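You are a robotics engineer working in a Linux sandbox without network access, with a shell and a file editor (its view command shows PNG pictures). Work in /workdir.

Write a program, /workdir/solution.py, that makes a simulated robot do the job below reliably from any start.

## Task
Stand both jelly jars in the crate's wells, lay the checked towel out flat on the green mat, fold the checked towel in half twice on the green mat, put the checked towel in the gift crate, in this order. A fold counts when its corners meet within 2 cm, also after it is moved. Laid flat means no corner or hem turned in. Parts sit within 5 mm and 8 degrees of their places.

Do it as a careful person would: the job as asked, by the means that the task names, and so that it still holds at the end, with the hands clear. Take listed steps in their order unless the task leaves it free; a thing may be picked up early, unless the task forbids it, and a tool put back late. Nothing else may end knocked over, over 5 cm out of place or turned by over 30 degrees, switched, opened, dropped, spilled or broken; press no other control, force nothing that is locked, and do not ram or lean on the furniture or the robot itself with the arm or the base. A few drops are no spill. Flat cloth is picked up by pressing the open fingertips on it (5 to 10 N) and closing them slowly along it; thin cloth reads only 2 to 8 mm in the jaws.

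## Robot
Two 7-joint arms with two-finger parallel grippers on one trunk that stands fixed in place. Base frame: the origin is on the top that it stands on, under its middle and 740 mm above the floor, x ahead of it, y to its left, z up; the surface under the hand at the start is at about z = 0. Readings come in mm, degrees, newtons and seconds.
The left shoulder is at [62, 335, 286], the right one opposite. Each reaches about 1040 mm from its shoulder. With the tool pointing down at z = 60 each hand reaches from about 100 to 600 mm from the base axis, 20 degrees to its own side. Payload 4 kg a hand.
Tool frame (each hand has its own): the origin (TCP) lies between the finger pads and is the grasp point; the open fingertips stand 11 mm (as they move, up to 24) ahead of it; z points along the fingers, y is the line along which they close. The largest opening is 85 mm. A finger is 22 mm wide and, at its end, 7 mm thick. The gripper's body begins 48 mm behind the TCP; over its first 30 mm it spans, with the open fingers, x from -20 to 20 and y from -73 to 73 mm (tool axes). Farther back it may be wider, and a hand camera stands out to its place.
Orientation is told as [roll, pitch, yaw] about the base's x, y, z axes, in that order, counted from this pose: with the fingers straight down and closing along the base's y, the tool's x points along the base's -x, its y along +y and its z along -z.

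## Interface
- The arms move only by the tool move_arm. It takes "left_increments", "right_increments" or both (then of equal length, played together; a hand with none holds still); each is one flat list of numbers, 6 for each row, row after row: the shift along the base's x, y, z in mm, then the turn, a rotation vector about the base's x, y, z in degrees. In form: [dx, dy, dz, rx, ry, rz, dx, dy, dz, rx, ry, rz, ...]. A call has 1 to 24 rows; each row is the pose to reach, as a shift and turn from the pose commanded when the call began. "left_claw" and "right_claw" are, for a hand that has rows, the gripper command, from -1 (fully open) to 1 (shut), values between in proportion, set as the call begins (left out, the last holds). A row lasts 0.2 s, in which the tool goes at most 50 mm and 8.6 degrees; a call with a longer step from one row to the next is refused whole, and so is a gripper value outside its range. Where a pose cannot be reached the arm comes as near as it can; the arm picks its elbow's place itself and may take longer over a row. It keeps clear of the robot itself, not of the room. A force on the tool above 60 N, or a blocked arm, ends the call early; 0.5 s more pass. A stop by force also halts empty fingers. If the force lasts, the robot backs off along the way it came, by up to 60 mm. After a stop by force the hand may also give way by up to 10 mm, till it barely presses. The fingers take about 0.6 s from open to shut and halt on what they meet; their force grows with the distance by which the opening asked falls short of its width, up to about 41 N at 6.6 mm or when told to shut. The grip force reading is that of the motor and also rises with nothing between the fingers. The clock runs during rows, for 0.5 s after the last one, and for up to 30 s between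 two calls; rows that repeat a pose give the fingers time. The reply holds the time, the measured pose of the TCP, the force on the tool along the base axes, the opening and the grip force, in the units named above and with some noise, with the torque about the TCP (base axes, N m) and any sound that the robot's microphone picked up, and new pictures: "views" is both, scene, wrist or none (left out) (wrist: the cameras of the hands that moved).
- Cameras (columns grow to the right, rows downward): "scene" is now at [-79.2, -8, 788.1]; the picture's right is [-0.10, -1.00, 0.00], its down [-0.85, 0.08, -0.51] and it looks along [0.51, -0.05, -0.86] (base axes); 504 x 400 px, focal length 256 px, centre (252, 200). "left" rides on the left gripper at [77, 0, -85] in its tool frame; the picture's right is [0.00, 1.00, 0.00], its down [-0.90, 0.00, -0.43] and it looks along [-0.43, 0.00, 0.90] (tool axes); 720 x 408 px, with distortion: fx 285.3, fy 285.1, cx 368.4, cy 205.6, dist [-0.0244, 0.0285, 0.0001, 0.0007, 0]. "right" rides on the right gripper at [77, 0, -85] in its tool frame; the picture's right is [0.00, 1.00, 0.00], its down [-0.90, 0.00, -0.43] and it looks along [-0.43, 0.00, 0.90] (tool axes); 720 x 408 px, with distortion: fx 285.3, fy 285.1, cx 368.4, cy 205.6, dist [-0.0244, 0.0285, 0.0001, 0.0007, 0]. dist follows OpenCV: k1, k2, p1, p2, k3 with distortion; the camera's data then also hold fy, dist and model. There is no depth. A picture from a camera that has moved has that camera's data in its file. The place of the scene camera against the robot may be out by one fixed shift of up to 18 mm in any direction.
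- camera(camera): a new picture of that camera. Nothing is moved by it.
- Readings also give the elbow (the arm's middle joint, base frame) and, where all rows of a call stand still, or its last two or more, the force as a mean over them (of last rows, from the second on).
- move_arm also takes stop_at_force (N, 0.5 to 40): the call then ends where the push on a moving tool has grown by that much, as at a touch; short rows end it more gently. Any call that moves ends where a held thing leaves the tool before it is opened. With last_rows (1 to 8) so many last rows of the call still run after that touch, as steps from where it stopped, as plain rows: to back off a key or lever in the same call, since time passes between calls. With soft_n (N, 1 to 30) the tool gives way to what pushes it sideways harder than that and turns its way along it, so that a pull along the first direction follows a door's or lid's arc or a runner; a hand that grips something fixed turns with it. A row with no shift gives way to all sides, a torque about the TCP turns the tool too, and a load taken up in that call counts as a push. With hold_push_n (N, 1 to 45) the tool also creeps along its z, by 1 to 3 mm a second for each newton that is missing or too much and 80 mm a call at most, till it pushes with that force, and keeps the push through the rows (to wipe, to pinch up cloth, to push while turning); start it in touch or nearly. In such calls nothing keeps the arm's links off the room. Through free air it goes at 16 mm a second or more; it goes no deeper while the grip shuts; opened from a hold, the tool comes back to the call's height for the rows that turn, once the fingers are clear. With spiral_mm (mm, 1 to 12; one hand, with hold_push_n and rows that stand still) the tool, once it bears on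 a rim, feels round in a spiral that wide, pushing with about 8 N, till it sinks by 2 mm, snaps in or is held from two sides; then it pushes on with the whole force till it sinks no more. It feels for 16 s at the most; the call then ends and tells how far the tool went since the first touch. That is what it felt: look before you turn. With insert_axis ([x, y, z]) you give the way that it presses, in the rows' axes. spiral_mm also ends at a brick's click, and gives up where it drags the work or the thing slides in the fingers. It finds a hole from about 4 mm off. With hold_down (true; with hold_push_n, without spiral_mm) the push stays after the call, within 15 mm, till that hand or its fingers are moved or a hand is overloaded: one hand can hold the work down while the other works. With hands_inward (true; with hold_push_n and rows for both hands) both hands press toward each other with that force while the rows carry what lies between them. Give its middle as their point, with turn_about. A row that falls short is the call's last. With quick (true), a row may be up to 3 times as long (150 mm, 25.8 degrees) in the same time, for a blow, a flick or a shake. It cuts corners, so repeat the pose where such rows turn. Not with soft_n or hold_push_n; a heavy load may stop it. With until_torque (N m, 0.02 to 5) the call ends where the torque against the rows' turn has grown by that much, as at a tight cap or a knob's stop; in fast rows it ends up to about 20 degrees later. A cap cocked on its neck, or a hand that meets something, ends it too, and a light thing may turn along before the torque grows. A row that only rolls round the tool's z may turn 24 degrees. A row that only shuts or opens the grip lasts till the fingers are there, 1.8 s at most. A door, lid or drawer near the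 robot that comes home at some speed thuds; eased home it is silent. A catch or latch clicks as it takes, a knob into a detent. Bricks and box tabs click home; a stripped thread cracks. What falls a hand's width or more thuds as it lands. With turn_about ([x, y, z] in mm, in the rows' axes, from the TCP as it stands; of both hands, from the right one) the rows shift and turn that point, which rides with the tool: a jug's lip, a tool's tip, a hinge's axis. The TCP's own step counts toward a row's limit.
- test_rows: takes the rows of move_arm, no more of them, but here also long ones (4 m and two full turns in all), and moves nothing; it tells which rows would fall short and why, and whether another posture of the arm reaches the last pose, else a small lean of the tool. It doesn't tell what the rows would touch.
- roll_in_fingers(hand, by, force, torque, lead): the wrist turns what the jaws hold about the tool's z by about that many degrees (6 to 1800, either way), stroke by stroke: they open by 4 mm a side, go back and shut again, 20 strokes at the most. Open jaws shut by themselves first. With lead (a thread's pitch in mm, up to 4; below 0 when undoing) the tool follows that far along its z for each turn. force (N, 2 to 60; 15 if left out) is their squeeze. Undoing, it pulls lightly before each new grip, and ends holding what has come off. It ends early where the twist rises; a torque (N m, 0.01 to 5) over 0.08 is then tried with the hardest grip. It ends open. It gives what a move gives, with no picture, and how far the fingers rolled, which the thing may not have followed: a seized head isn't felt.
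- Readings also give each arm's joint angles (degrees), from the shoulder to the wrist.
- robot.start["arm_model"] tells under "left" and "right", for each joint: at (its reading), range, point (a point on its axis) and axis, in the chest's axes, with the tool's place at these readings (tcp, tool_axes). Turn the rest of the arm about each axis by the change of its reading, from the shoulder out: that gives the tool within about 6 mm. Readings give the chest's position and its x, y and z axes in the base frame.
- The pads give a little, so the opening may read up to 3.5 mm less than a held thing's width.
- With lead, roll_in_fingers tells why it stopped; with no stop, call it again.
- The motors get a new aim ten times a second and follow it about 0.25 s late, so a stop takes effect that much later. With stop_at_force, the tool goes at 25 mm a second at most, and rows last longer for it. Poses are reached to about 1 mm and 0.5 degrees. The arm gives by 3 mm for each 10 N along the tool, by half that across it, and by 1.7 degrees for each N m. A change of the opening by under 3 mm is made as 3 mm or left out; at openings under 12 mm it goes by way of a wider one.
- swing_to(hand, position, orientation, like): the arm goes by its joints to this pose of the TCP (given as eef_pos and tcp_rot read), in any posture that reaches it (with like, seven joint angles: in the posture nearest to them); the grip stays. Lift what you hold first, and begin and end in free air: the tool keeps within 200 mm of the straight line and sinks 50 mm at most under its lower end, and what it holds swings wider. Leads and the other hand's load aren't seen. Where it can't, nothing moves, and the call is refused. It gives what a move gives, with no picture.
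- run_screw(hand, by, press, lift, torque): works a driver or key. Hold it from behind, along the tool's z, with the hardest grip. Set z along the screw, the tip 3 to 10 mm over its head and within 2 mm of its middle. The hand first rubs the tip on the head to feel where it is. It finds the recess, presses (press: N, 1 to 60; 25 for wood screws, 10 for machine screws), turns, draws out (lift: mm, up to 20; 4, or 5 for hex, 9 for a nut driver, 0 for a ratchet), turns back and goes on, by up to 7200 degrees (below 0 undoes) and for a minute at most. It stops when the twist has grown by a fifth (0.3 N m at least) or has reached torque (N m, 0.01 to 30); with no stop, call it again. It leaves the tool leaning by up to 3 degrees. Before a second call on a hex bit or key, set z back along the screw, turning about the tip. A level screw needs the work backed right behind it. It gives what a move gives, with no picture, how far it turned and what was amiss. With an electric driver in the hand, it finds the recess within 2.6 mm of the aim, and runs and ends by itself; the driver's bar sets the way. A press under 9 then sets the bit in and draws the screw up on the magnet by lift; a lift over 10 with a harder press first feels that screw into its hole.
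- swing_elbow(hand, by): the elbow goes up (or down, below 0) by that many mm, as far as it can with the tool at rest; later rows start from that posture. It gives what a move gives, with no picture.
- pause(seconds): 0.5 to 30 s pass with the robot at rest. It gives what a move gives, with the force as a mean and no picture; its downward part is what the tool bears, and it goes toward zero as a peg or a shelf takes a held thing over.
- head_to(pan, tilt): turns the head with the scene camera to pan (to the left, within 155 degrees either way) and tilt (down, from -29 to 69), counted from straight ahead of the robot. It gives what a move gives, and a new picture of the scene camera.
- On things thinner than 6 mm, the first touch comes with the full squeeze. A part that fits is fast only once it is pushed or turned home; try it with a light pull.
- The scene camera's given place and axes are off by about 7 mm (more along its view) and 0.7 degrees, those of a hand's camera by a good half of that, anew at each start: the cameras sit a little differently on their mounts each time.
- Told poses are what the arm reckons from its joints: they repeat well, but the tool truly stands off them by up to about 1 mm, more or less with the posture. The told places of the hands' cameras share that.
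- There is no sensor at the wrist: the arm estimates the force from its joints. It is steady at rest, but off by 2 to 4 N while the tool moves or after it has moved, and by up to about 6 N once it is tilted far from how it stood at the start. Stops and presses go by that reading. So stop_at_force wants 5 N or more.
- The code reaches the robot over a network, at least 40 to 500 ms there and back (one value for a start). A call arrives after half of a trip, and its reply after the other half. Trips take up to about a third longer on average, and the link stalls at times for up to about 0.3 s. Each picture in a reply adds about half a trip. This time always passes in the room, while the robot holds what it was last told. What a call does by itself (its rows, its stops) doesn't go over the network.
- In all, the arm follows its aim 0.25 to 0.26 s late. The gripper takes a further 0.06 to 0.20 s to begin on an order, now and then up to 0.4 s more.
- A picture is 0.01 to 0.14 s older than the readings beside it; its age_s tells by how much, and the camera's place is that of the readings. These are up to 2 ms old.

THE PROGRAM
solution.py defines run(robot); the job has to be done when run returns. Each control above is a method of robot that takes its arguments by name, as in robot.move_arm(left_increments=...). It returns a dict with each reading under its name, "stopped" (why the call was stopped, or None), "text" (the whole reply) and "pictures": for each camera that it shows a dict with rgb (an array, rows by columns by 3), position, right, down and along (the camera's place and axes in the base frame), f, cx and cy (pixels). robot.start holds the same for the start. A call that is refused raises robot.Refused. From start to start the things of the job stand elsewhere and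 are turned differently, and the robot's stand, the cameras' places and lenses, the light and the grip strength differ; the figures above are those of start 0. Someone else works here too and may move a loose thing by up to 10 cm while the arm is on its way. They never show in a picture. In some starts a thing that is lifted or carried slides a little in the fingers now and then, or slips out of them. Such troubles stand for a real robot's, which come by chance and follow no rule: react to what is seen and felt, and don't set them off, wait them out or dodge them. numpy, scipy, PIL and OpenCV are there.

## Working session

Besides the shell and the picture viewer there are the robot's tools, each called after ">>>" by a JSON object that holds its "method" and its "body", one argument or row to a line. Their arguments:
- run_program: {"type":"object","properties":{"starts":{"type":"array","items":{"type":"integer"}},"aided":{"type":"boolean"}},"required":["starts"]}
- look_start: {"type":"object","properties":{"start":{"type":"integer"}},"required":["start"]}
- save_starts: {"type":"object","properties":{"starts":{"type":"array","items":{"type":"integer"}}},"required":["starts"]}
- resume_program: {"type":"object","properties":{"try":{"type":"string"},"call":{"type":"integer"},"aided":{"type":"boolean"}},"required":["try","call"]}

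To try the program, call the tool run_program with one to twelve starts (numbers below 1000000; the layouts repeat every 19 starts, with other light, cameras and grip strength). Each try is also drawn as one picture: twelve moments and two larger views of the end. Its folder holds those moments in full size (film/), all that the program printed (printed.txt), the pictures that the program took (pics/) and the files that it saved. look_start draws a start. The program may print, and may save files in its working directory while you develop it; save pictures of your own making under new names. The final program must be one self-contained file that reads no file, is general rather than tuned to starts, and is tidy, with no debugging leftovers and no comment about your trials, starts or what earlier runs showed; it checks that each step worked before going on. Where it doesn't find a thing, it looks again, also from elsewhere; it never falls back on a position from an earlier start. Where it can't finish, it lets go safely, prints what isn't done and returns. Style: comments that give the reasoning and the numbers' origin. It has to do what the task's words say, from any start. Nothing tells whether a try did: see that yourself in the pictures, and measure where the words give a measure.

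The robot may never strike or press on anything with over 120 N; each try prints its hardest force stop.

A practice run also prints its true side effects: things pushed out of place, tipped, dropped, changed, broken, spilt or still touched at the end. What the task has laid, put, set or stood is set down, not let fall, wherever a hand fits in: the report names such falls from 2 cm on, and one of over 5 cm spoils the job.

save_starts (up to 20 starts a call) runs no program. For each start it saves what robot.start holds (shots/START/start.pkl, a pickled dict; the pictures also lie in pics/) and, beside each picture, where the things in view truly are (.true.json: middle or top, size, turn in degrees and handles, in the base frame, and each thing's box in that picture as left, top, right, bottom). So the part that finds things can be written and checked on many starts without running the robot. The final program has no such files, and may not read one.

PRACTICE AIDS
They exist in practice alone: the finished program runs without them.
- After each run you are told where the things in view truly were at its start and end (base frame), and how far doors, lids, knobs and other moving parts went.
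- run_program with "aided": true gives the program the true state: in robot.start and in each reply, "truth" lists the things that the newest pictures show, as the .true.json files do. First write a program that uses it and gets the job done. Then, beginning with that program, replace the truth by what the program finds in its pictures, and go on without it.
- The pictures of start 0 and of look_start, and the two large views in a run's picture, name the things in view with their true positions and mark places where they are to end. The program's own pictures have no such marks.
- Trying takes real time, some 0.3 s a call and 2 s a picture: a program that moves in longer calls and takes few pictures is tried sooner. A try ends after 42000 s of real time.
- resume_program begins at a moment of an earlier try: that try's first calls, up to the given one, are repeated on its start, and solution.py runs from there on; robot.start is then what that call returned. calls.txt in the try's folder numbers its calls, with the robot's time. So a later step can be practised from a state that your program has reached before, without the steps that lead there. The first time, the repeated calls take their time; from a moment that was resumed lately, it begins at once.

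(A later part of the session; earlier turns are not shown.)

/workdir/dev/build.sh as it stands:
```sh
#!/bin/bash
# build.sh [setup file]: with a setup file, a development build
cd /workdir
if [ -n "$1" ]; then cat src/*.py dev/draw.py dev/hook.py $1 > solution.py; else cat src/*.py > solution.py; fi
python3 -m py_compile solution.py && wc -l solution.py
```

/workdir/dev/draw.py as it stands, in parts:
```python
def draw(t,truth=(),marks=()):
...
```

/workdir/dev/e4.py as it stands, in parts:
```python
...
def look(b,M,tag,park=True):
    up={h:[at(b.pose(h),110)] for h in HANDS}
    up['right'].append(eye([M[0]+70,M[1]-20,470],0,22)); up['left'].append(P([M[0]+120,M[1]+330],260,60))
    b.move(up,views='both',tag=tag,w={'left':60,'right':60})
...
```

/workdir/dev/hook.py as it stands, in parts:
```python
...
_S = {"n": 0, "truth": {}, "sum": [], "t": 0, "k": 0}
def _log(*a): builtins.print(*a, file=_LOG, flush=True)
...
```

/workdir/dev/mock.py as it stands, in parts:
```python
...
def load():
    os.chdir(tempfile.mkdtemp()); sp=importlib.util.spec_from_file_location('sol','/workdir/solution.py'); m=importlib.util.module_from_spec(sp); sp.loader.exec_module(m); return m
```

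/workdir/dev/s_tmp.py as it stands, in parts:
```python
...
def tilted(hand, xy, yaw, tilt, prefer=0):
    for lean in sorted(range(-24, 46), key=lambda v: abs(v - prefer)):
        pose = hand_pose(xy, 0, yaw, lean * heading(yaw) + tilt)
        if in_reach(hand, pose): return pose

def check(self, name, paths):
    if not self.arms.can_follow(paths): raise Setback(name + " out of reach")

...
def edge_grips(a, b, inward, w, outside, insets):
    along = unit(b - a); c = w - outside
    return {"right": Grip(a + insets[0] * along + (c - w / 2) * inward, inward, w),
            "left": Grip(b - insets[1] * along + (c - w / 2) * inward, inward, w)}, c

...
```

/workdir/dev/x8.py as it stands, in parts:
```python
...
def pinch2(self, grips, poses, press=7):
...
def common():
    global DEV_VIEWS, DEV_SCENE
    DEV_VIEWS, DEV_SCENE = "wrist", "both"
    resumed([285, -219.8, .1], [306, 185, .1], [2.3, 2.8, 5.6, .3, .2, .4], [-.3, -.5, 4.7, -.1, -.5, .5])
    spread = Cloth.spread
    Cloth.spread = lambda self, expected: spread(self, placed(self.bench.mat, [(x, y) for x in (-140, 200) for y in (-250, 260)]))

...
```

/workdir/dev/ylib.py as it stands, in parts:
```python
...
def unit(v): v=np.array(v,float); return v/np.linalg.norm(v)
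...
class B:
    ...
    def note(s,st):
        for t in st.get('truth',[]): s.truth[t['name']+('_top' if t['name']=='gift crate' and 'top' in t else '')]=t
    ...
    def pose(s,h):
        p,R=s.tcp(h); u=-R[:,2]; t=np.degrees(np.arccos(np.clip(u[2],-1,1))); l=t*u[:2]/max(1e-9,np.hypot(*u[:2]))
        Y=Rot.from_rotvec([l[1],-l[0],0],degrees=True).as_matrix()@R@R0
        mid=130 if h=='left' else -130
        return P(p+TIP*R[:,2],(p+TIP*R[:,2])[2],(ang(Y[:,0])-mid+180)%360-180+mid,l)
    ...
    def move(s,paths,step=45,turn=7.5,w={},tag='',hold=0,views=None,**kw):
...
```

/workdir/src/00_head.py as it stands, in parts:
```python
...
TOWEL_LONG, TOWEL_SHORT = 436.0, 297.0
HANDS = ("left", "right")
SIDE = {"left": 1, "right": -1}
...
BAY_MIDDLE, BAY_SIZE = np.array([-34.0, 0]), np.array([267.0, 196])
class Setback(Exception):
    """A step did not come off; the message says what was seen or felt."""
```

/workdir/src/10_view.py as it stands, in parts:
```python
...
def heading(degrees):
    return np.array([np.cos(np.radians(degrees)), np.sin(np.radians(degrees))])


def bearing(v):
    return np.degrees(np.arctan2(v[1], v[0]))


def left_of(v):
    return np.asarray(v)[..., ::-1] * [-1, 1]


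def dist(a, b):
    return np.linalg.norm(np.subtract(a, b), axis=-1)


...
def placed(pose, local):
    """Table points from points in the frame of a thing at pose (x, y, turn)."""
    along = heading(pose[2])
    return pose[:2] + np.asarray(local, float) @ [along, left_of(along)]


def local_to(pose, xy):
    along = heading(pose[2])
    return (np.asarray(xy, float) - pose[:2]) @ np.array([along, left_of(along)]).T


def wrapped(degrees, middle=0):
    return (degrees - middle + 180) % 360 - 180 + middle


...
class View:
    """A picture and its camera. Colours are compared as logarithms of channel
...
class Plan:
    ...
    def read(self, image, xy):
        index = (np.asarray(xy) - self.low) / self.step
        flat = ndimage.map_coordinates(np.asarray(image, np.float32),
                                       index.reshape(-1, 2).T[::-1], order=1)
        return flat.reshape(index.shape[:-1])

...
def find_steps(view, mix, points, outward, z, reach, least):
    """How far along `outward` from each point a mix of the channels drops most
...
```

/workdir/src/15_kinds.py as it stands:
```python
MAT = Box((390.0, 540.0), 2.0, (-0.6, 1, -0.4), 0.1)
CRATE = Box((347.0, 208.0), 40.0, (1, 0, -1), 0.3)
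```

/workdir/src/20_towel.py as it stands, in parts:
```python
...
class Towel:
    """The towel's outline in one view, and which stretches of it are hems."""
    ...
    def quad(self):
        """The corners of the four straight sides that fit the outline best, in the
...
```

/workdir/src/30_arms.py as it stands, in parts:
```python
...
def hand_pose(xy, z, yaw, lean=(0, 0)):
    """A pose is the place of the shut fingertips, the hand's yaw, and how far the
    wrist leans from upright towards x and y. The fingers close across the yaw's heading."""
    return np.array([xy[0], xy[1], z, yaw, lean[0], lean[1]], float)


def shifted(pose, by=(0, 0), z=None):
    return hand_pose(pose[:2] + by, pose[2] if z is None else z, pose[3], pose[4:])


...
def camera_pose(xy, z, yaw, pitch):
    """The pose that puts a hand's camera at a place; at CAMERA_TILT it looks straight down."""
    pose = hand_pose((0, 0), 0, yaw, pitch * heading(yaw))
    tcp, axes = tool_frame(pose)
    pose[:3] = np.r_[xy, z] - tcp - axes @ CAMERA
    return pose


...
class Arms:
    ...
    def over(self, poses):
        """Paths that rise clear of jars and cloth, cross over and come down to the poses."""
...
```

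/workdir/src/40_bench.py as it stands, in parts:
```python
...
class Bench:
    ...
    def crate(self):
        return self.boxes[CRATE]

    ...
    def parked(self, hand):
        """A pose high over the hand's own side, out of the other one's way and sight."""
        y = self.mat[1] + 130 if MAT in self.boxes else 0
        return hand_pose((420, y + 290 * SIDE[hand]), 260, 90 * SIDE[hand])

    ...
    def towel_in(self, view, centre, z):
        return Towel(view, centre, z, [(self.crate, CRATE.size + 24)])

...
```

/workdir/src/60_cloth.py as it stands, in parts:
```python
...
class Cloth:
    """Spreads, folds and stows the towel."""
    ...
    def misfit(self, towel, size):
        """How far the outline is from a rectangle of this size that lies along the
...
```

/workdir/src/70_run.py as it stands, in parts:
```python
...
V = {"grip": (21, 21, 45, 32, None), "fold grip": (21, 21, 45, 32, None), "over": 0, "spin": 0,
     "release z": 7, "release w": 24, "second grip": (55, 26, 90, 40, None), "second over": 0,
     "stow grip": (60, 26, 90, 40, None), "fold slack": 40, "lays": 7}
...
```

```bash
cd /workdir; cat > dev/x10.py <<'EOF'
def free_edge(self, views, expected):
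    """expected: pose (x, y, turn) of the middle of the free edge, which runs along the pose's x."""
    pts = []
    for view in views:
        local = np.array([(x, 0.0) for x in range(-96, 97, 6)])
        points = placed(expected, local); inward = np.tile(left_of(heading(expected[2])), (len(local), 1))
        shift, good = find_steps(view, MAT.mix, points, inward, 4.0, 35, MAT.contrast)
        pts.append((points + shift[:, None] * inward)[good])
        note("edge", view.camera, shift[good].round().astype(int).tolist())
    return np.concatenate(pts)

def foldZ2(self, towel):
    arms, mat = self.arms, self.bench.mat
    nr, fr, fl, nl = towel.quad()
    out = -left_of(unit(fl - fr))
    grips, c = edge_grips(fr, fl, -out, V["open2"], V["outside"], V["insets2"])
    yaws = {"left": bearing(out) + 270, "right": bearing(out) - 90}
    poses = {hand: tilted(hand, grips[hand].centre, yaws[hand], V["tilt2"] * out) for hand in HANDS}
    L = TOWEL_SHORT - c; R = TOWEL_SHORT / 2 - c
    turn = wrapped(mat[2] - 90 - bearing(out))
    span = dist(grips["left"].point, grips["right"].point)
    edge = np.r_[placed(mat, (68, 95)), mat[2]]
    def at(hand, y, z, x=0): return hand_pose(placed(edge, (x + SIDE[hand] * span / 2, y)), z, yaws[hand] + turn)
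    start = np.mean([grips[h].point for h in HANDS], 0); goal = placed(edge, (0, -V["run2"]))
    def turning(hand, part, z): return hand_pose(placed(np.r_[start + part * (goal - start) - 70 * np.sin(part * np.pi) * out, part * turn], grips[hand].point - start), z, yaws[hand] + part * turn)
    up = {hand: [shifted(poses[hand], -(c / 2 + 10) * out, z=60)] + [turning(hand, p, z) for p, z in ((.2, 170), (.4, L + 12), (.6, L + 12), (.8, L + 12), (1, L + 12))] for hand in HANDS}
    down = {hand: [at(hand, 35, L - 55), at(hand, TOWEL_SHORT / 2 + V["beyond2"], R - 8)] for hand in HANDS}
    def back(dy, dx): return {hand: [at(hand, dy + TOWEL_SHORT / 2 - 0.55 * R, 0.72 * R, dx), at(hand, dy + c + 10, 38, dx), at(hand, dy + c - V["over2"], V["end z2"], dx)] for hand in HANDS}
    check(self, "fold 2", {hand: arms.over(poses)[hand] + up[hand] + down[hand] + back(0, 0)[hand] for hand in HANDS})
    pinch2(self, grips, poses, V["press2"])
    arms.move(up, step=30, views="both")
    own = _S["truth"]["checked towel"]["own_corners"]
    if sorted(c[2] for c in own)[2] < 150: raise Setback("one layer only")
    arms.move(down, step=25, views="both")
    arms.move({hand: [at(hand, TOWEL_SHORT / 2 - 0.1 * R, 0.9 * R)] for hand in HANDS}, step=25, views="both", rest=1)
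    pts = free_edge(self, [self.bench.view(h) for h in HANDS], edge)
    own = np.array(sorted(_S["truth"]["checked towel"]["own_corners"], key=lambda c: c[2]), float)
    low, high = local_to(edge, own[:2, :2]), local_to(edge, own[2:, :2])
    dy = np.median(local_to(edge, pts)[:, 1]); dx = low[:, 0].mean() - high[:, 0].mean()
    note("free", low.round().tolist(), "held", high.round().tolist(), "seen dy", dy, "dx", dx)
    arms.move(back(dy, dx), step=22, views="both")
    releaseZ(self, grips, -left_of(heading(mat[2])), V["release w2"], V.get("release press2"))
    return lookZ2(self)

def releaseZ(self, grips, direction, wide, press):
    arms = self.arms; opts = {"hold_push_n": press} if press else {}
    if press: arms.move(dict.fromkeys(grips, []), rest=3, views="wrist", **opts)
    for a, b in ((0, .5), (.5, 1)):
        arms.move({hand: [shifted(arms.pose(hand), (b - a) * wide / 2 * direction)] for hand in grips}, dict.fromkeys(grips, b * wide), step=14, rest=1, views="wrist", **opts)
    arms.move({hand: [shifted(arms.pose(hand), z=75)] for hand in grips}, step=25, views="wrist")

def lookZ2(self):
    arms, mat = self.arms, self.bench.mat
    views = self.bench.look({"left": hand_pose(placed(mat, (200, 430)), 260, 180), "right": camera_pose(placed(mat, (68 + 50, 170)), 300, -180, 20)})
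    towel = self.bench.towel_in(views["right"], placed(mat, (68, 170)), 8.0)
    note("towel", towel); self.misfit(towel, (TOWEL_LONG / 2, TOWEL_SHORT / 2))
    _log(_S["truth"]["checked towel"])
    if V.get("stop2"): raise Setback("stop")
    return towel

def stowZ(self, towel):
    arms, bench = self.arms, self.bench
    nr, fr, fl, nl = towel.quad()
    out = left_of(unit(fl - nl))
    grips, c = edge_grips(nl, fl, -out, V["open3"], V["outside3"], V["insets3"])
    yaws = {"left": bearing(out) + 90, "right": bearing(out) - 270}
    poses = {hand: tilted(hand, grips[hand].centre, yaws[hand], V["tilt3"] * out) for hand in HANDS}
    drop = TOWEL_SHORT / 2 - c
    turn = wrapped(bench.crate[2] + 90 - bearing(out))
    span = dist(grips["left"].point, grips["right"].point)
    def at(hand, y, z): return hand_pose(placed(bench.crate, (BAY_MIDDLE[0] - 5 + SIDE[hand] * span / 2, y)), z, yaws[hand] + turn)
    up = {hand: [shifted(poses[hand], -(c / 2 + 10) * out, z=60), shifted(poses[hand], -70 * out, z=drop + 25), at(hand, -200, drop + 30)] for hand in HANDS}
    end = TOWEL_SHORT / 4 - c + V["end y3"]
    down = {hand: [at(hand, -105, drop + V["wall z"]), at(hand, end - 0.75 * drop, drop - 8), at(hand, end - 18, 50), at(hand, end, 20)] for hand in HANDS}
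    check(self, "stow", {hand: arms.over(poses)[hand] + up[hand] + down[hand] for hand in HANDS})
    pinch2(self, grips, poses, V["press3"])
    arms.move(up, step=30, views="both")
    arms.move({h: p[:2] for h, p in down.items()}, step=22, views="both"); arms.move({h: p[2:] for h, p in down.items()}, step=22, views="both")
    releaseZ(self, grips, left_of(heading(bench.crate[2])), V["release w3"], V.get("release press3"))
    arms.move(arms.over({"right": bench.parked("right")}))
    view = bench.look({"left": camera_pose(bench.crate[:2] + (20, 0), 340, 180, 20)})["left"]
    towel = Towel(view, bench.crate[:2], 10.0)
    note("towel", towel); self.misfit(towel, (TOWEL_LONG / 2, TOWEL_SHORT / 2))
    _log(_S["truth"]["checked towel"])
Cloth.fold_across, Cloth.stow = foldZ2, stowZ

def after_B1():
    def spread(self, expected):
        view = self.bench.view("right")
        towel = self.bench.towel_in(view, placed(self.bench.mat, (25, 137)), 5.0)
        note("towel", towel); return towel
    Cloth.spread = spread; Cloth.fold_lengthwise = lambda self, towel: towel
EOF
cat > dev/s7.py <<'EOF'
def setup(k):
    common(); after_B1()
    V.update({"inset": 25, "open1": 56, "lean1": 0,
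              "open2": 48, "outside": 5, "insets2": (28, 26), "press2": 9, "tilt2": 4, "run2": 55, "beyond2": 15, "over2": 0, "end z2": 14, "release w2": 50,
              "open3": 44, "outside3": 6, "insets3": (27, 27), "press3": 8, "tilt3": 6, "end y3": 10, "wall z": 15, "release w3": 40})
EOF
cat dev/x8.py dev/x9.py dev/x10.py dev/s7.py > dev/s_tmp.py; dev/build.sh dev/s_tmp.py; cat dev/mock2.py | head -60
```

```text
1746 solution.py
import sys; sys.path.insert(0,'/workdir/dev'); from mock import *
import cv2
def rot(a): a=np.radians(a); return np.array([[np.cos(a),-np.sin(a)],[np.sin(a),np.cos(a)]])
class Mock2(Mock):
    def __init__(s,k,script):
        super().__init__(k); T=s.start['truth']
        s.M=np.array([t for t in T if 'mat' in t['name']][0]['top'][:2]); s.C=s.M+[18,405]
        s.J=[np.array([*t['centre'][:2],82.]) for t in T if 'jar' in t['name']]; s.held=None
        s.heap=np.array([t for t in T if 'towel' in t['name']][0]['corners'])[:,:2]; s.script=script; s.stage=0; s.cloth=False
        s.hook=Mock2.after
    def towel(s,P):
        if s.stage==0:
            m=np.array([cv2.pointPolygonTest(s.heap.astype(np.float32),(0,0),False)]); img=np.zeros((400,400),np.uint8)
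            cv2.fillPoly(img,[((s.heap+[0,800])/3).astype(np.int32)],1); i=np.clip(((P+[0,800])/3).astype(int),0,399)
            return img[i[...,1],i[...,0]]>0,P@rot(33)
        c,a,size=s.script[min(s.stage,len(s.script))-1]; L=(P-s.M-c)@rot(a)+np.array(size)/2
        return ((L>0)&(L<size)).all(-1),np.minimum(L,size-L)
    def render(s,st,h):
        p=dict(s.start['pictures'][h])
        if h=='scene': return p
        R=Rot.from_euler('xyz',st[h+'_tcp_rot'],degrees=True).as_matrix()@R0
        p['position']=np.array(st[h+'_eef_pos'])+R@[77,0,-85]
        for k,v in(('right',[0,1,0]),('down',[-.9026,0,-.4305]),('along',[-.4305,0,.9026])): p[k]=R@v
        p['dist']=[0]*5; u,v=np.meshgrid(np.arange(720),np.arange(408))
        ray=((u-p['cx'])/p['f'])[...,None]*p['right']+((v-p['cy'])/p['fy'])[...,None]*p['down']+p['along']
        at=lambda z:p['position'][:2]+ray[...,:2]*((z-p['position'][2])/np.minimum(ray[...,2:],-.01))
        im=np.zeros((408,720,3))+130
        im[(np.abs(at(2)-s.M)<[195,270]).all(-1)]=(100,135,85)
        im[(np.abs(at(40)-s.C)<[173.5,104]).all(-1)]=(220,160,95)
        m,L=s.towel(at(3)); d=((L-22.7)%36<18).sum(-1)
        im[m]=np.array([(245,230,200),(245,190,140),(240,140,50)])[d[m]]
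        for j in s.J:
            r=np.linalg.norm(at(j[2])-j[:2],axis=-1); im[r<25.5]=(200,150,50); im[r<21]=(245,240,230)
        p['rgb']=cv2.GaussianBlur(im,(0,0),.7).astype(np.uint8); return p
    def after(s,st,k):
        for h in('left','right'):
            if h+'_increments' not in k: continue
            P=np.array(st[h+'_eef_pos'])
            if k.get(h+'_claw')==1:
                near=[j for j in s.J if np.linalg.norm(j[:2]-P[:2])<10]
                if near: s.held=near[0]; st[h+'_grip_width']=55.7
                else: s.cloth=True
            elif h+'_claw' in k:
                if s.held is not None: s.held[2]=87; s.held=None
                if s.cloth: s.cloth=False; s.stage+=1
            if h=='left' and s.held is not None: s.held[:]=P+[0,0,18]
        if k.get('views') in('wrist','both'): st['pictures']={h:s.render(st,h) for h in('left','right') if h+'_increments' in k}
    def camera(s,camera):
        st=dict(s.st); st['pictures']={camera:s.render(st,camera)}; return st
    def test_rows(s,**k):
        for h in('left','right'):
            if h+'_increments' not in k: continue
            rows=np.array(k[h+'_increments']).reshape(-1,6); assert len(rows)<=24
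        return {'text':'every row is in reach'}
if __name__=='__main__':
    for k in map(int,sys.argv[1:]):
        m=load(); F=(297,436)
        r=Mock2(k,[((110,20),85,F),((30,0),16,F),((60,10),-3,F),((24,10),2,F),((98,10),1,(148,436)),((98,118),1,(148,218)),((-16,405),90,(148,218))])
        r.script[2]=((60,10),-3,F); del r.script[2]
        m.run(r); print(os.getcwd())
```

>>> {"method": "resume_program", "body": {
  "try": "015_start5",
  "call": 120,
  "aided": true
}}

```text
start 5: the program ran to its end; ended at 362 s after 35 calls; force stops 0; side effects: none; picture: runs/016_start5/film.png
truly, at the start (base frame, mm): cactus jelly jar middle [276.0, 435.0, 41.0], turned -103.0 degrees; cactus jelly jar middle [405.0, 373.0, 41.0], turned 177.0 degrees; checked towel middle [578.0, -328.0, 23.0], its own corners [[662.0, -442.0, 20.0], [566.0, -426.0, 1.0], [465.0, -234.0, 9.0], [634.0, -407.0, 37.0]], 21% lying open; green mat top [285.0, -220.0, 2.0], turned 90.0 degrees; gift crate top [269.0, 185.0, 5.0], turned 90.0 degrees; gift crate middle [303.0, 185.0, 20.0], turned 90.0 degrees
truly, at the end (base frame, mm): cactus jelly jar middle [446.0, 252.0, 46.0], turned -127.0 degrees; cactus jelly jar middle [445.0, 117.0, 46.0], turned 170.0 degrees; checked towel middle [259.0, 177.0, 12.0], its own corners [[150.0, 91.0, 33.0], [162.0, 176.0, 12.0], [156.0, 166.0, 11.0], [156.0, 91.0, 38.0]], 28% lying open; green mat top [285.0, -220.0, 2.0], turned 90.0 degrees; gift crate top [272.0, 187.0, 5.0], turned 90.0 degrees; gift crate middle [306.0, 187.0, 20.0], turned 90.0 degrees; press lever middle [190.0, 530.0, 25.0], turned 180.0 degrees; press lid middle [348.0, 565.0, 21.0], turned 90.0 degrees
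0.51 | 0.28[10,28,85,100] | Not done: the right hand fell short | sim 362s wall 476s
```

```bash
cd /workdir; cut -c1-300 runs/016_start5/log.txt | sed 's/ F\[[^]]*\]//g; s/  */ /g'; ls runs/016_start5 | tr '\n' ' '; cat dev/mont.py
```

```text
TOWEL 0 area 0.51 open 0.52 top 16.0 own [[163, -199, 16], [453, -200, 3], [463, -195, 3], [169, -198, 10]] d03 9 d12 11 d01 290 d23 294 dmax 300
1 test every row is in reach
2 foldZ2.pinch2 t 306.6 {'right_claw': -0.13, 'left_claw': -0.13} l:[438.8 -6.1 139.2 271.6 3.5 0.2] w48.0 q[ 77 56 78 -55 -89] r:[ 443.2 -175.6 139.5 -88.3 4.1 0.1] w48.5 q[ -7 33 -43 23 48]
3 foldZ2.pinch2 t 307.6 {'right_claw': -0.13, 'left_claw': -0.13} l:[438.9 -5.6 69.5 271.5 3.7 0.2] w48.0 q[ 76 61 74 -60 -85] r:[ 443.5 -175.2 69.4 -88.2 4.1 0.1] w48.5 q[ -4 39 -38 28 43]
4 foldZ2.pinch2 t 308.6 l:[437.9 -6.1 8.2 272. 4.2 -0.2] w48.0 q[ 75 67 70 -65 -84] r:[ 443.7 -175.2 7.8 -88.2 4.1 0.1] w48.5 q[ -1 45 -33 34 40]
5 foldZ2.pinch2 t 310.0 {'hold_push_n': 9} l:[439.2 -7.3 1.6 271.9 3.6 0.1] w48.5 q[ 75 67 70 -66 -83] r:[ 444.6 -175.1 1.4 -88.3 3.7 0.1] w48.8 q[ 0 46 -32 34 39]
 open 0.52 top 16.0 own [[163, -199, 16], [453, -200, 3], [463, -195, 3], [169, -198, 10]] d03 9 d12 11 d01 290 d23 294 dmax 300
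6 foldZ2.pinch2 t 311.2 {'hold_push_n': 9, 'right_claw': 0.14, 'left_claw': 0.14} l:[437.3 -6.9 2.8 271.9 2.9 0.3] w37.2 q[ 76 67 70 -66 -83] r:[ 441.3 -175.1 2.6 -88.3 2.9 0.1] w37.5 q[ 0 45 -32 35 38]
 open 0.52 top 16.0 own [[167, -201, 15], [457, -199, 3], [460, -195, 3], [170, -198, 11]] d03 6 d12 5 d01 290 d23 290 dmax 293
7 foldZ2.pinch2 t 312.4 {'hold_push_n': 9, 'right_claw': 0.4, 'left_claw': 0.4} l:[426.8 -6.2 3.5 272. 3.2 0.2] w25.5 q[ 77 66 70 -66 -83] r:[ 429.5 -175.5 3.6 -87.8 3.6 0.3] w24.5 q[ 0 44 -32 35 37]
 open 0.49 top 29.0 own [[167, -201, 15], [446, -196, 25], [442, -195, 3], [170, -198, 11]] d03 6 d12 22 d01 279 d23 272 dmax 279
8 foldZ2.pinch2 t 313.5 {'hold_push_n': 9, 'right_claw': 0.67, 'left_claw': 0.67} l:[417.9 -6.6 4. 272.2 3.8 0.2] w13.5 q[ 78 66 70 -66 -83] r:[ 426.5 -175.4 4.8 -88.2 3.6 0.1] w12.5 q[ 0 44 -32 34 37]
 open 0.48 top 32.0 own [[167, -201, 15], [439, -196, 30], [432, -195, 3], [170, -198, 11]] d03 6 d12 28 d01 272 d23 262 dmax 272
9 foldZ2.pinch2 t 315.1 {'hold_push_n': 9, 'right_claw': 1.0, 'left_claw': 1.0} l:[416.2 -7. 4.4 271.9 3.9 0.1] w8.0 q[ 78 66 70 -66 -83] r:[ 422. -175.7 5.1 -88.1 3.5 0.1] w3.2 q[ 0 44 -32 35 37]
 open 0.47 top 36.0 own [[167, -201, 15], [427, -196, 36], [424, -196, 3], [170, -198, 11]] d03 6 d12 33 d01 261 d23 254 dmax 261
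10 foldZ2.pinch2 t 316.3 l:[411.4 -7.4 21.7 271.9 4. 0.2] w8.0 q[ 78 64 71 -64 -84] r:[ 418.7 -176.7 24. -88.1 3.8 0.1] w3.2 q[ -1 41 -34 33 38]
11 foldZ2 t 321.3 l:[ 437.5 -178.7 266.3 180.1 -1.3 1.6] w6.8 q[ 70 52 59 -45 -36] r:[ 269.3 -179.9 266.1 -179.7 0.2 0. ] w3.2 q[-30 -8 -56 -7 -23]
 open 0.06 top 297.0 own [[249, -171, 7], [251, -182, 297], [248, -181, 264], [259, -186, 6]] d03 18 d12 33 d01 290 d23 258 dmax 291
12 foldZ2 t 325.4 l:[436.9 39.8 97.2 180.2 -0.1 -0. ] w6.8 q[ 58 36 32 -23 -16] r:[ 267.7 38.7 96.4 -180.2 -0.3 0.2] w3.2 q[ 29 38 -47 35 -93]
 open 0.37 top 128.0 own [[249, -168, 3], [249, 37, 128], [247, 38, 94], [259, -172, 3]] d03 11 d12 34 d01 240 d23 229 dmax 244
13 foldZ2 t 326.8 l:[437.2 12.6 94.9 180.1 -0.1 -0.1] w6.8 q[ 59 38 31 -23 -19] r:[ 268.2 12.9 95.5 -179.6 0.2 -0.3] w3.2 q[ 25 36 -48 34 -91]
 open 0.34 top 127.0 own [[249, -168, 3], [250, 11, 127], [247, 12, 93], [259, -172, 3]] d03 11 d12 34 d01 218 d23 205 dmax 221
NOTE edge left [33, 34, 35, 35, 35, 34, -5]
NOTE edge right [26, -12, -8, -8, 32, -5]
NOTE free [[-104.0, -43.0], [-94.0, -47.0]] held [[-106.0, 137.0], [-103.0, 136.0]] seen dy 31.62963777311456 dx 5.183214524612538
14 foldZ2 t 329.0 l:[442.1 -50. 14.1 180.2 -0. 0.1] w6.8 q[ 61 50 29 -29 -22] r:[ 272.9 -49.7 13.2 -180.1 0.1 0.2] w3.2 q[ 26 40 -36 46 -98]
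 open 0.33 top 45.0 own [[249, -166, 3], [255, -51, 45], [252, -51, 11], [258, -170, 3]] d03 10 d12 34 d01 123 d23 119 dmax 126
15 foldZ2.releaseZ t 330.2 {'right_claw': 0.41, 'left_claw': 0.41} l:[443.1 -62.6 13.7 180.2 -0. 0.2] w24.8 q[ 61 51 29 -29 -23] r:[ 272.8 -62.4 14.1 -180. 0. 0.2] w25.2 q[ 24 39 -37 48 -98]
 open 0.33 top 44.0 own [[249, -166, 3], [262, -74, 44], [254, -70, 7], [258, -170, 3]] d03 10 d12 38 d01 102 d23 100 dmax 104
16 foldZ2.releaseZ t 331.4 {'right_claw': -0.18, 'left_claw': -0.18} l:[443.3 -75.3 13.9 180.2 -0. 0.2] w49.5 q[ 62 52 29 -29 -24] r:[ 272.8 -75. 13.7 -180.1 0. 0.2] w50.5 q[ 23 38 -36 48 -98]
 open 0.33 top 35.0 own [[249, -166, 3], [262, -86, 27], [254, -70, 6], [258, -170, 3]] d03 10 d12 28 d01 85 d23 100 dmax 100
17 foldZ2.releaseZ t 332.8 l:[443.2 -74.9 75.7 180.2 -0. 0.2] w49.5 q[ 63 47 31 -26 -27] r:[ 273. -74.6 75.3 -180. 0. 0.1] w50.5 q[ 15 32 -48 37 -88]
 open 0.33 top 35.0 own [[249, -166, 3], [262, -86, 27], [254, -70, 6], [258, -170, 3]] d03 10 d12 28 d01 85 d23 100 dmax 100
18 lookZ2.look t 335.7 {'left_claw': -1.0, 'right_claw': -1.0} l:[484.1 210.6 259.4 180.1 0.1 -0.1] w85.2 q[ 43 21 39 -14 -1] r:[ 367.5 -49.3 172.6 -180.1 -20.1 0. ] w85.2 q[ 19 20 -46 45 -93]
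TOWEL 18 area 0.28 open 0.33 top 35.0 own [[249, -166, 3], [262, -86, 27], [254, -70, 6], [258, -170, 3]] d03 10 d12 28 d01 85 d23 100 dmax 100
NOTE quad [[249.0, -171.0], [463.0, -166.0], [467.0, 18.0], [244.0, 18.0]] sides [213.9 183.8 223.4 188.8] lacking [31.4 1.1 3.7 2.4] area 1.136
{'name': 'checked towel', 'centre': [354.0, -64.0, 7.0], 'corners': [[465.0, -164.0, 3.0], [466.0, 16.0, 4.0], [247.0, 18.0, 8.0], [249.0, -166.0, 3.0]], 'top_z': 35.0, 'own_corners': [[249.0, -166.0, 3.0], [262.0, -86.0, 27.0], [254.0, -70.0, 6.0], [258.0, -170.0, 3.0]], 'lies_open': 0.33}
19 test every row is in reach
20 stowZ.pinch2 t 339.2 {'right_claw': -0.04, 'left_claw': -0.04} l:[439.3 1.6 69.6 179.8 0.3 5.9] w43.5 q[ 55 39 27 -30 -12] r:[ 269.8 1.5 69.6 -179.9 -0. 6.1] w44.5 q[ 30 41 -45 38 -95]
21 stowZ.pinch2 t 340.3 l:[440.1 1.9 8. 179.9 -0.2 6. ] w43.5 q[ 53 45 24 -36 -7] r:[ 271.6 1.7 7.5 -179.9 -0. 6.1] w44.5 q[ 33 47 -39 44 -100]
22 stowZ.pinch2 t 341.8 {'hold_push_n': 8} l:[440.7 0.6 3.4 180. -0.1 5.9] w44.0 q[ 53 46 24 -36 -7] r:[ 271.7 1.4 3.2 -179.9 -0. 6. ] w44.5 q[ 34 47 -39 44 -100]
 open 0.33 top 35.0 own [[249, -166, 3], [262, -85, 27], [254, -70, 7], [258, -170, 3]] d03 10 d12 26 d01 85 d23 100 dmax 100
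23 stowZ.pinch2 t 342.9 {'hold_push_n': 8, 'right_claw': 0.2, 'left_claw': 0.2} l:[442.2 0.3 3.8 180.2 -0.2 5.5] w34.8 q[ 53 46 24 -36 -7] r:[ 271.1 -2. 4.1 -179.8 -0.2 5.9] w34.8 q[ 34 47 -38 45 -100]
 open 0.33 top 35.0 own [[249, -166, 3], [262, -82, 28], [255, -73, 7], [258, -170, 3]] d03 10 d12 24 d01 89 d23 97 dmax 97
24 stowZ.pinch2 t 344.1 {'hold_push_n': 8, 'right_claw': 0.44, 'left_claw': 0.44} l:[440.3 -9.8 4.7 180.3 -0.5 6.1] w23.5 q[ 54 46 24 -36 -8] r:[ 271.2 -6.9 5.5 -180.3 0. 5.5] w24.5 q[ 33 46 -38 44 -100]
 open 0.32 top 35.0 own [[249, -166, 3], [261, -84, 27], [254, -72, 7], [258, -170, 3]] d03 10 d12 24 d01 86 d23 98 dmax 98
25 stowZ.pinch2 t 345.2 {'hold_push_n': 8, 'right_claw': 0.67, 'left_claw': 0.67} l:[439.7 -14.1 5.2 180.3 -0.5 6.2] w14.5 q[ 54 46 24 -36 -9] r:[ 271.2 -12.7 6.7 -180.2 -0.3 5.4] w15.2 q[ 32 45 -38 45 -100]
 open 0.3 top 30.0 own [[249, -169, 3], [259, -86, 22], [252, -83, 9], [259, -172, 3]] d03 10 d12 15 d01 86 d23 89 dmax 89
26 stowZ.pinch2 t 346.8 {'hold_push_n': 8, 'right_claw': 1.0, 'left_claw': 1.0} l:[439.7 -19.9 5.8 180.1 -0.2 6. ] w6.0 q[ 55 46 24 -36 -10] r:[ 273.4 -22.3 8.4 -180.3 -0.7 6. ] w5.5 q[ 32 45 -38 45 -101]
 open 0.3 top 28.0 own [[251, -175, 3], [257, -78, 14], [251, -86, 7], [261, -179, 3]] d03 11 d12 12 d01 98 d23 94 dmax 102
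27 stowZ.pinch2 t 348.5 l:[438.7 -20.6 24.4 180.2 -0.2 6. ] w4.0 q[ 56 44 25 -34 -11] r:[ 269.3 -23.7 24.2 -180.1 0. 5.7] w3.5 q[ 30 43 -40 42 -98]
28 stowZ t 351.1 l:[351.7 -13.9 140.4 180. -0.2 -0.2] w4.0 q[ 73 30 35 -20 -30] r:[ 182.3 -15.4 140.3 -180. -0. 0.2] w3.5 q[ 27 25 -55 26 -97]
 open 0.15 top 158.0 own [[162, -91, 3], [165, -37, 81], [156, -27, 73], [166, -93, 3]] d03 4 d12 16 d01 95 d23 97 dmax 97
29 stowZ t 353.7 l:[352.1 147.8 103.2 180.1 -0.1 0.2] w4.0 q[ 59 22 35 -20 -10] r:[ 183.2 149. 102.5 -179.5 -0. 0.1] w3.5 q[ 49 44 -45 35 -103]
 open 0.25 top 121.0 own [[154, 23, 3], [165, 106, 55], [157, 106, 50], [157, 21, 4]] d03 4 d12 9 d01 99 d23 97 dmax 99
30 stowZ t 355.7 l:[351.4 231.4 20.3 180.1 0.1 0.2] w4.0 q[ 36 31 24 -34 16] r:[ 182. 231.4 20.7 -180.1 0.1 -0.2] w3.5 q[ 57 58 -40 39 -104]
 open 0.27 top 42.0 own [[151, 87, 33], [163, 175, 13], [156, 166, 11], [157, 87, 38]] d03 8 d12 12 d01 91 d23 83 dmax 92
31 stowZ.releaseZ t 357.0 {'right_claw': 0.53, 'left_claw': 0.53} l:[351.2 241. 19.6 180.1 0.1 0.2] w20.0 q[ 34 30 23 -34 18] r:[ 181.5 241.1 19.9 -180.1 0.1 -0.2] w19.5 q[ 58 59 -39 39 -103]
 open 0.29 top 42.0 own [[151, 87, 33], [162, 174, 12], [156, 164, 11], [156, 87, 38]] d03 7 d12 12 d01 90 d23 82 dmax 91
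32 stowZ.releaseZ t 358.1 {'right_claw': 0.06, 'left_claw': 0.06} l:[351.8 250.4 19.6 180.1 0.1 0.2] w40.0 q[ 32 30 23 -33 19] r:[ 181.6 250.4 20.2 -180.1 0.1 -0.2] w40.5 q[ 59 60 -39 38 -103]
 open 0.28 top 42.0 own [[150, 89, 33], [162, 176, 12], [156, 165, 11], [156, 89, 38]] d03 8 d12 13 d01 90 d23 81 dmax 91
33 stowZ.releaseZ t 360.2 l:[351.6 250.9 75.1 180. -0. 0.2] w40.0 q[ 30 20 20 -14 0] r:[ 182.2 250. 75.4 -180.1 0.1 -0.2] w40.5 q[ 59 56 -41 36 -101]
 open 0.28 top 43.0 own [[150, 91, 33], [162, 176, 12], [156, 166, 11], [156, 91, 38]] d03 8 d12 12 d01 88 d23 80 dmax 89
34 stowZ t 361.1 r:[ 182.1 250.4 76.2 -180.1 0.1 -0.2] w40.5 q[ 59 56 -41 36 -101]
PRINT Not done: the right hand fell short
35 let_go t 362.2 l:[351.4 251.5 139.8 180.1 -0. 0.2] w40.0 q[34 11 23 -6 -6] r:[ 181.1 250.9 140.5 -180.1 0.2 -0.3] w40.5 q[ 59 52 -43 34 -99]
calls.txt film film.png log.txt p005_pinch2_left.json p005_pinch2_left.png p005_pinch2_right.json p005_pinch2_right.png p006_pinch2_left.json p006_pinch2_left.png p006_pinch2_right.json p006_pinch2_right.png p007_pinch2_left.json p007_pinch2_left.png p007_pinch2_right.json p007_pinch2_right.png p008_pinch2_left.json p008_pinch2_left.png p008_pinch2_right.json p008_pinch2_right.png p009_pinch2_left.json p009_pinch2_left.png p009_pinch2_right.json p009_pinch2_right.png p011_foldZ2_left.json p011_foldZ2_left.png p011_foldZ2_right.json p011_foldZ2_right.png p011_foldZ2_scene.json p011_foldZ2_scene.png p012_foldZ2_left.json p012_foldZ2_left.png p012_foldZ2_right.json p012_foldZ2_right.png p012_foldZ2_scene.json p012_foldZ2_scene.png p013_foldZ2_left.json p013_foldZ2_left.png p013_foldZ2_right.json p013_foldZ2_right.png p013_foldZ2_scene.json p013_foldZ2_scene.png p014_foldZ2_left.json p014_foldZ2_left.png p014_foldZ2_right.json p014_foldZ2_right.png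 p014_foldZ2_scene.json p014_foldZ2_scene.png p015_releaseZ_left.json p015_releaseZ_left.png p015_releaseZ_right.json p015_releaseZ_right.png p016_releaseZ_left.json p016_releaseZ_left.png p016_releaseZ_right.json p016_releaseZ_right.png p017_releaseZ_left.json p017_releaseZ_left.png p017_releaseZ_right.json p017_releaseZ_right.png p018_look_left.json p018_look_left.png p018_look_right.json p018_look_right.png p022_pinch2_left.json p022_pinch2_left.png p022_pinch2_right.json p022_pinch2_right.png p023_pinch2_left.json p023_pinch2_left.png p023_pinch2_right.json p023_pinch2_right.png p024_pinch2_left.json p024_pinch2_left.png p024_pinch2_right.json p024_pinch2_right.png p025_pinch2_left.json p025_pinch2_left.png p025_pinch2_right.json p025_pinch2_right.png p026_pinch2_left.json p026_pinch2_left.png p026_pinch2_right.json p026_pinch2_right.png p028_stowZ_left.json p028_stowZ_left.png p028_stowZ_right.json p028_stowZ_right.png p028_stowZ_scene.json p028_stowZ_scene.png p029_stowZ_left.json p029_stowZ_left.png p029_stowZ_right.json p029_stowZ_right.png p029_stowZ_scene.json p029_stowZ_scene.png p030_stowZ_left.json p030_stowZ_left.png p030_stowZ_right.json p030_stowZ_right.png p030_stowZ_scene.json p030_stowZ_scene.png p031_releaseZ_left.json p031_releaseZ_left.png p031_releaseZ_right.json p031_releaseZ_right.png p032_releaseZ_left.json p032_releaseZ_left.png p032_releaseZ_right.json p032_releaseZ_right.png p033_releaseZ_left.json p033_releaseZ_left.png p033_releaseZ_right.json p033_releaseZ_right.png pics printed.txt solution.py t01_000.png t02_018.png import sys, cv2, numpy as np
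# usage: mont.py out cols scale files...
out,cols,sc=sys.argv[1],int(sys.argv[2]),float(sys.argv[3])
ims=[]
for f in sys.argv[4:]:
    im=cv2.imread(f); im=cv2.resize(im,None,fx=sc,fy=sc,interpolation=cv2.INTER_AREA if sc<1 else cv2.INTER_CUBIC)
    cv2.putText(im,f.split('/')[-1][:-4],(4,14),0,0.5,(0,255,255),1); ims.append(im)
H=max(i.shape[0] for i in ims); W=max(i.shape[1] for i in ims)
ims=[cv2.copyMakeBorder(i,0,H-i.shape[0],0,W-i.shape[1],0) for i in ims]
while len(ims)%cols: ims.append(np.zeros_like(ims[0]))
cv2.imwrite(out,np.vstack([np.hstack(ims[j:j+cols]) for j in range(0,len(ims),cols)]))
```

```bash
cd /workdir/runs/016_start5; python3 - <<'EOF'
import cv2,numpy as np
fs=['p005_pinch2_right','p007_pinch2_right','p009_pinch2_right','p011_foldZ2_right','p013_foldZ2_right','p014_foldZ2_right','p015_releaseZ_right','p016_releaseZ_right','p017_releaseZ_right']
ims=[]
for f in fs:
    im=cv2.imread(f+'.png')[110:400,190:550]; im=cv2.resize(im,None,fx=1.2,fy=1.2,interpolation=cv2.INTER_CUBIC); cv2.putText(im,f,(4,14),0,.5,(0,255,255),1); ims.append(im)
cv2.imwrite('/workdir/view/m.png',np.vstack([np.hstack(ims[i:i+3]) for i in (0,3,6)]))
EOF
cd /workdir; python3 dev/mont.py view/m2.png 2 0.9 runs/016_start5/p018_look_right.png runs/016_start5/p013_foldZ2_left.png runs/016_start5/p011_foldZ2_scene.png runs/016_start5/p033_releaseZ_left.png
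```

```text
(no output)
```

View /workdir/view/m.png

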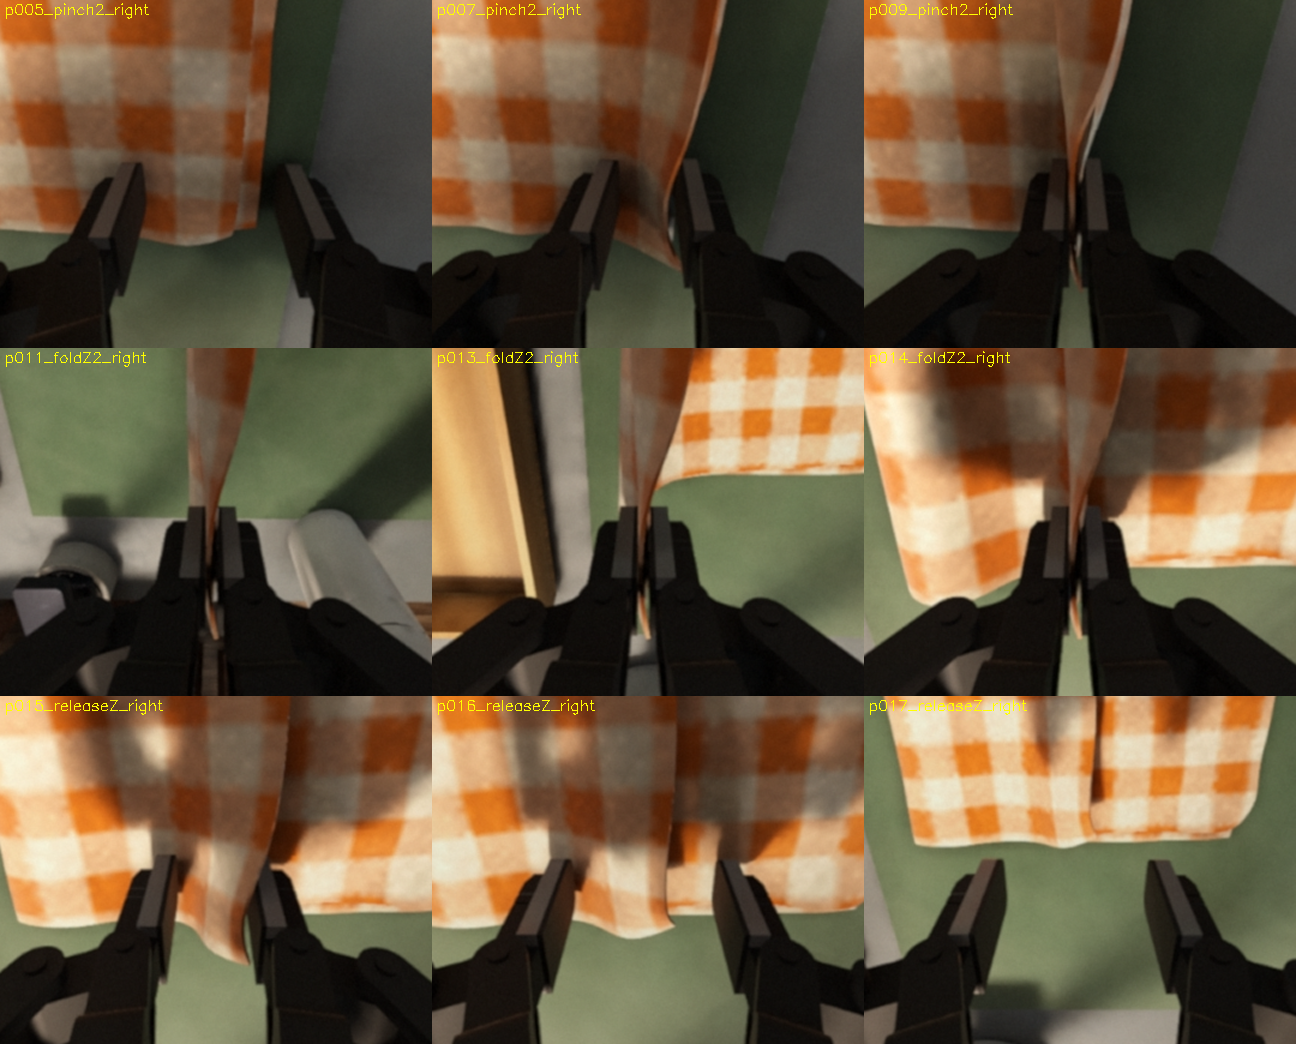

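View /workdir/view/m2.png

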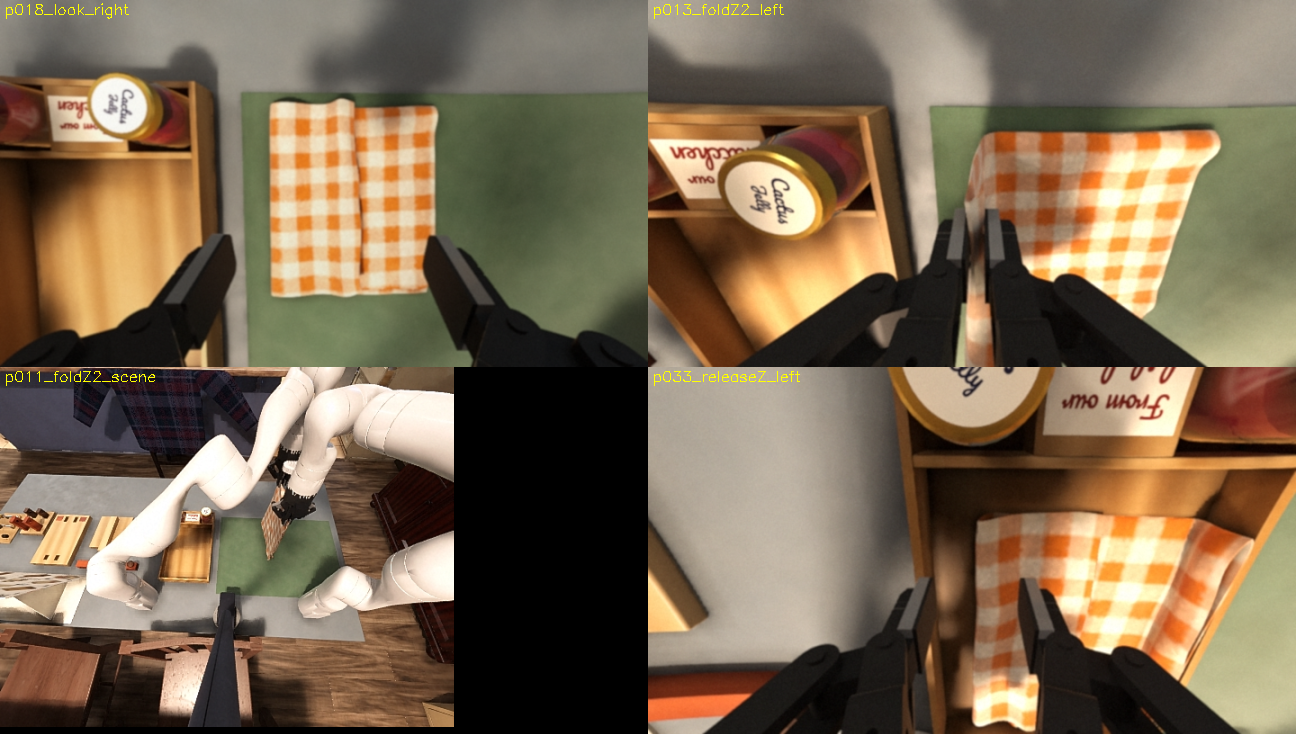

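```bash
cd /workdir; cat > dev/tedge.py <<'EOF'
import sys,json,cv2,numpy as np
exec(''.join(open(f'/workdir/src/{f}').read() for f in ('00_head.py','10_view.py','15_kinds.py','20_towel.py')))
exec(open('/workdir/dev/draw.py').read())
ims=[]
for f in sys.argv[1:]:
    j=json.load(open(f+'.json')); p=j['cam']; p['rgb']=cv2.imread(f+'.png')[...,::-1]
    cam=f.split('_')[-1]
    v=View(p,cam,np.array({'left':[2.3, 2.8, 5.6, .3, .2, .4],'right':[-.3, -.5, 4.7, -.1, -.5, .5]}[cam]))
    t=Towel(v,(353,-60),4.0)
    own=[x for x in j['truth'] if 'towel' in x['name']][0]['own_corners']
    ims.append(draw(t,own))
cv2.imwrite('/workdir/view/m.png',np.hstack(ims))
EOF
cat dev/draw.py; python3 dev/tedge.py runs/016_start5/p013_foldZ2_left runs/016_start5/p013_foldZ2_right
```

```text
def draw(t,truth=(),marks=()):
    im=t.plan.rgb[...,::-1].astype(np.uint8).transpose(1,0,2)[::-1,::-1].copy(); H,W=im.shape[:2]
    def px(xy):
        i=np.round((np.array(xy[:2])-t.plan.low)/t.plan.step).astype(int); return (int(W-1-i[1]),int(H-1-i[0]))
    if t.area:
        for q,w,n in zip(t.line,t.hem,left_of(t.tangent)):
            cv2.line(im,px(q),px(q-n*(1+10*abs(w))),(0,0,0) if abs(w)<.55 else (0,255,0) if w>0 else (255,0,255),1)
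        for p in t.tips():
            cv2.circle(im,px(p.point),3,(0,0,255),-1)
            for h in p.hems: cv2.line(im,px(p.point),px(p.point+40*h),(255,0,0),2)
            if p.quality: cv2.putText(im,f'{p.quality:.1f}',px(p.point+25*p.inward),0,.5,(0,0,0),2)
        for (s,a,b),c in zip(ranked_pairs(t),((255,255,0),(160,120,0))):
            cv2.line(im,px(a.point),px(b.point),c,1); cv2.putText(im,f'{s:.0f}',px((a.point+b.point)/2),0,.45,c,2)
    for i,q in enumerate(truth): cv2.circle(im,px(q),6,(255,255,255),1); cv2.putText(im,str(i),px(np.array(q[:2])+[6,-6]),0,.45,(255,0,0),1)
    for q in marks: cv2.drawMarker(im,px(q),(0,0,0),cv2.MARKER_CROSS,9,2)
    return im
```

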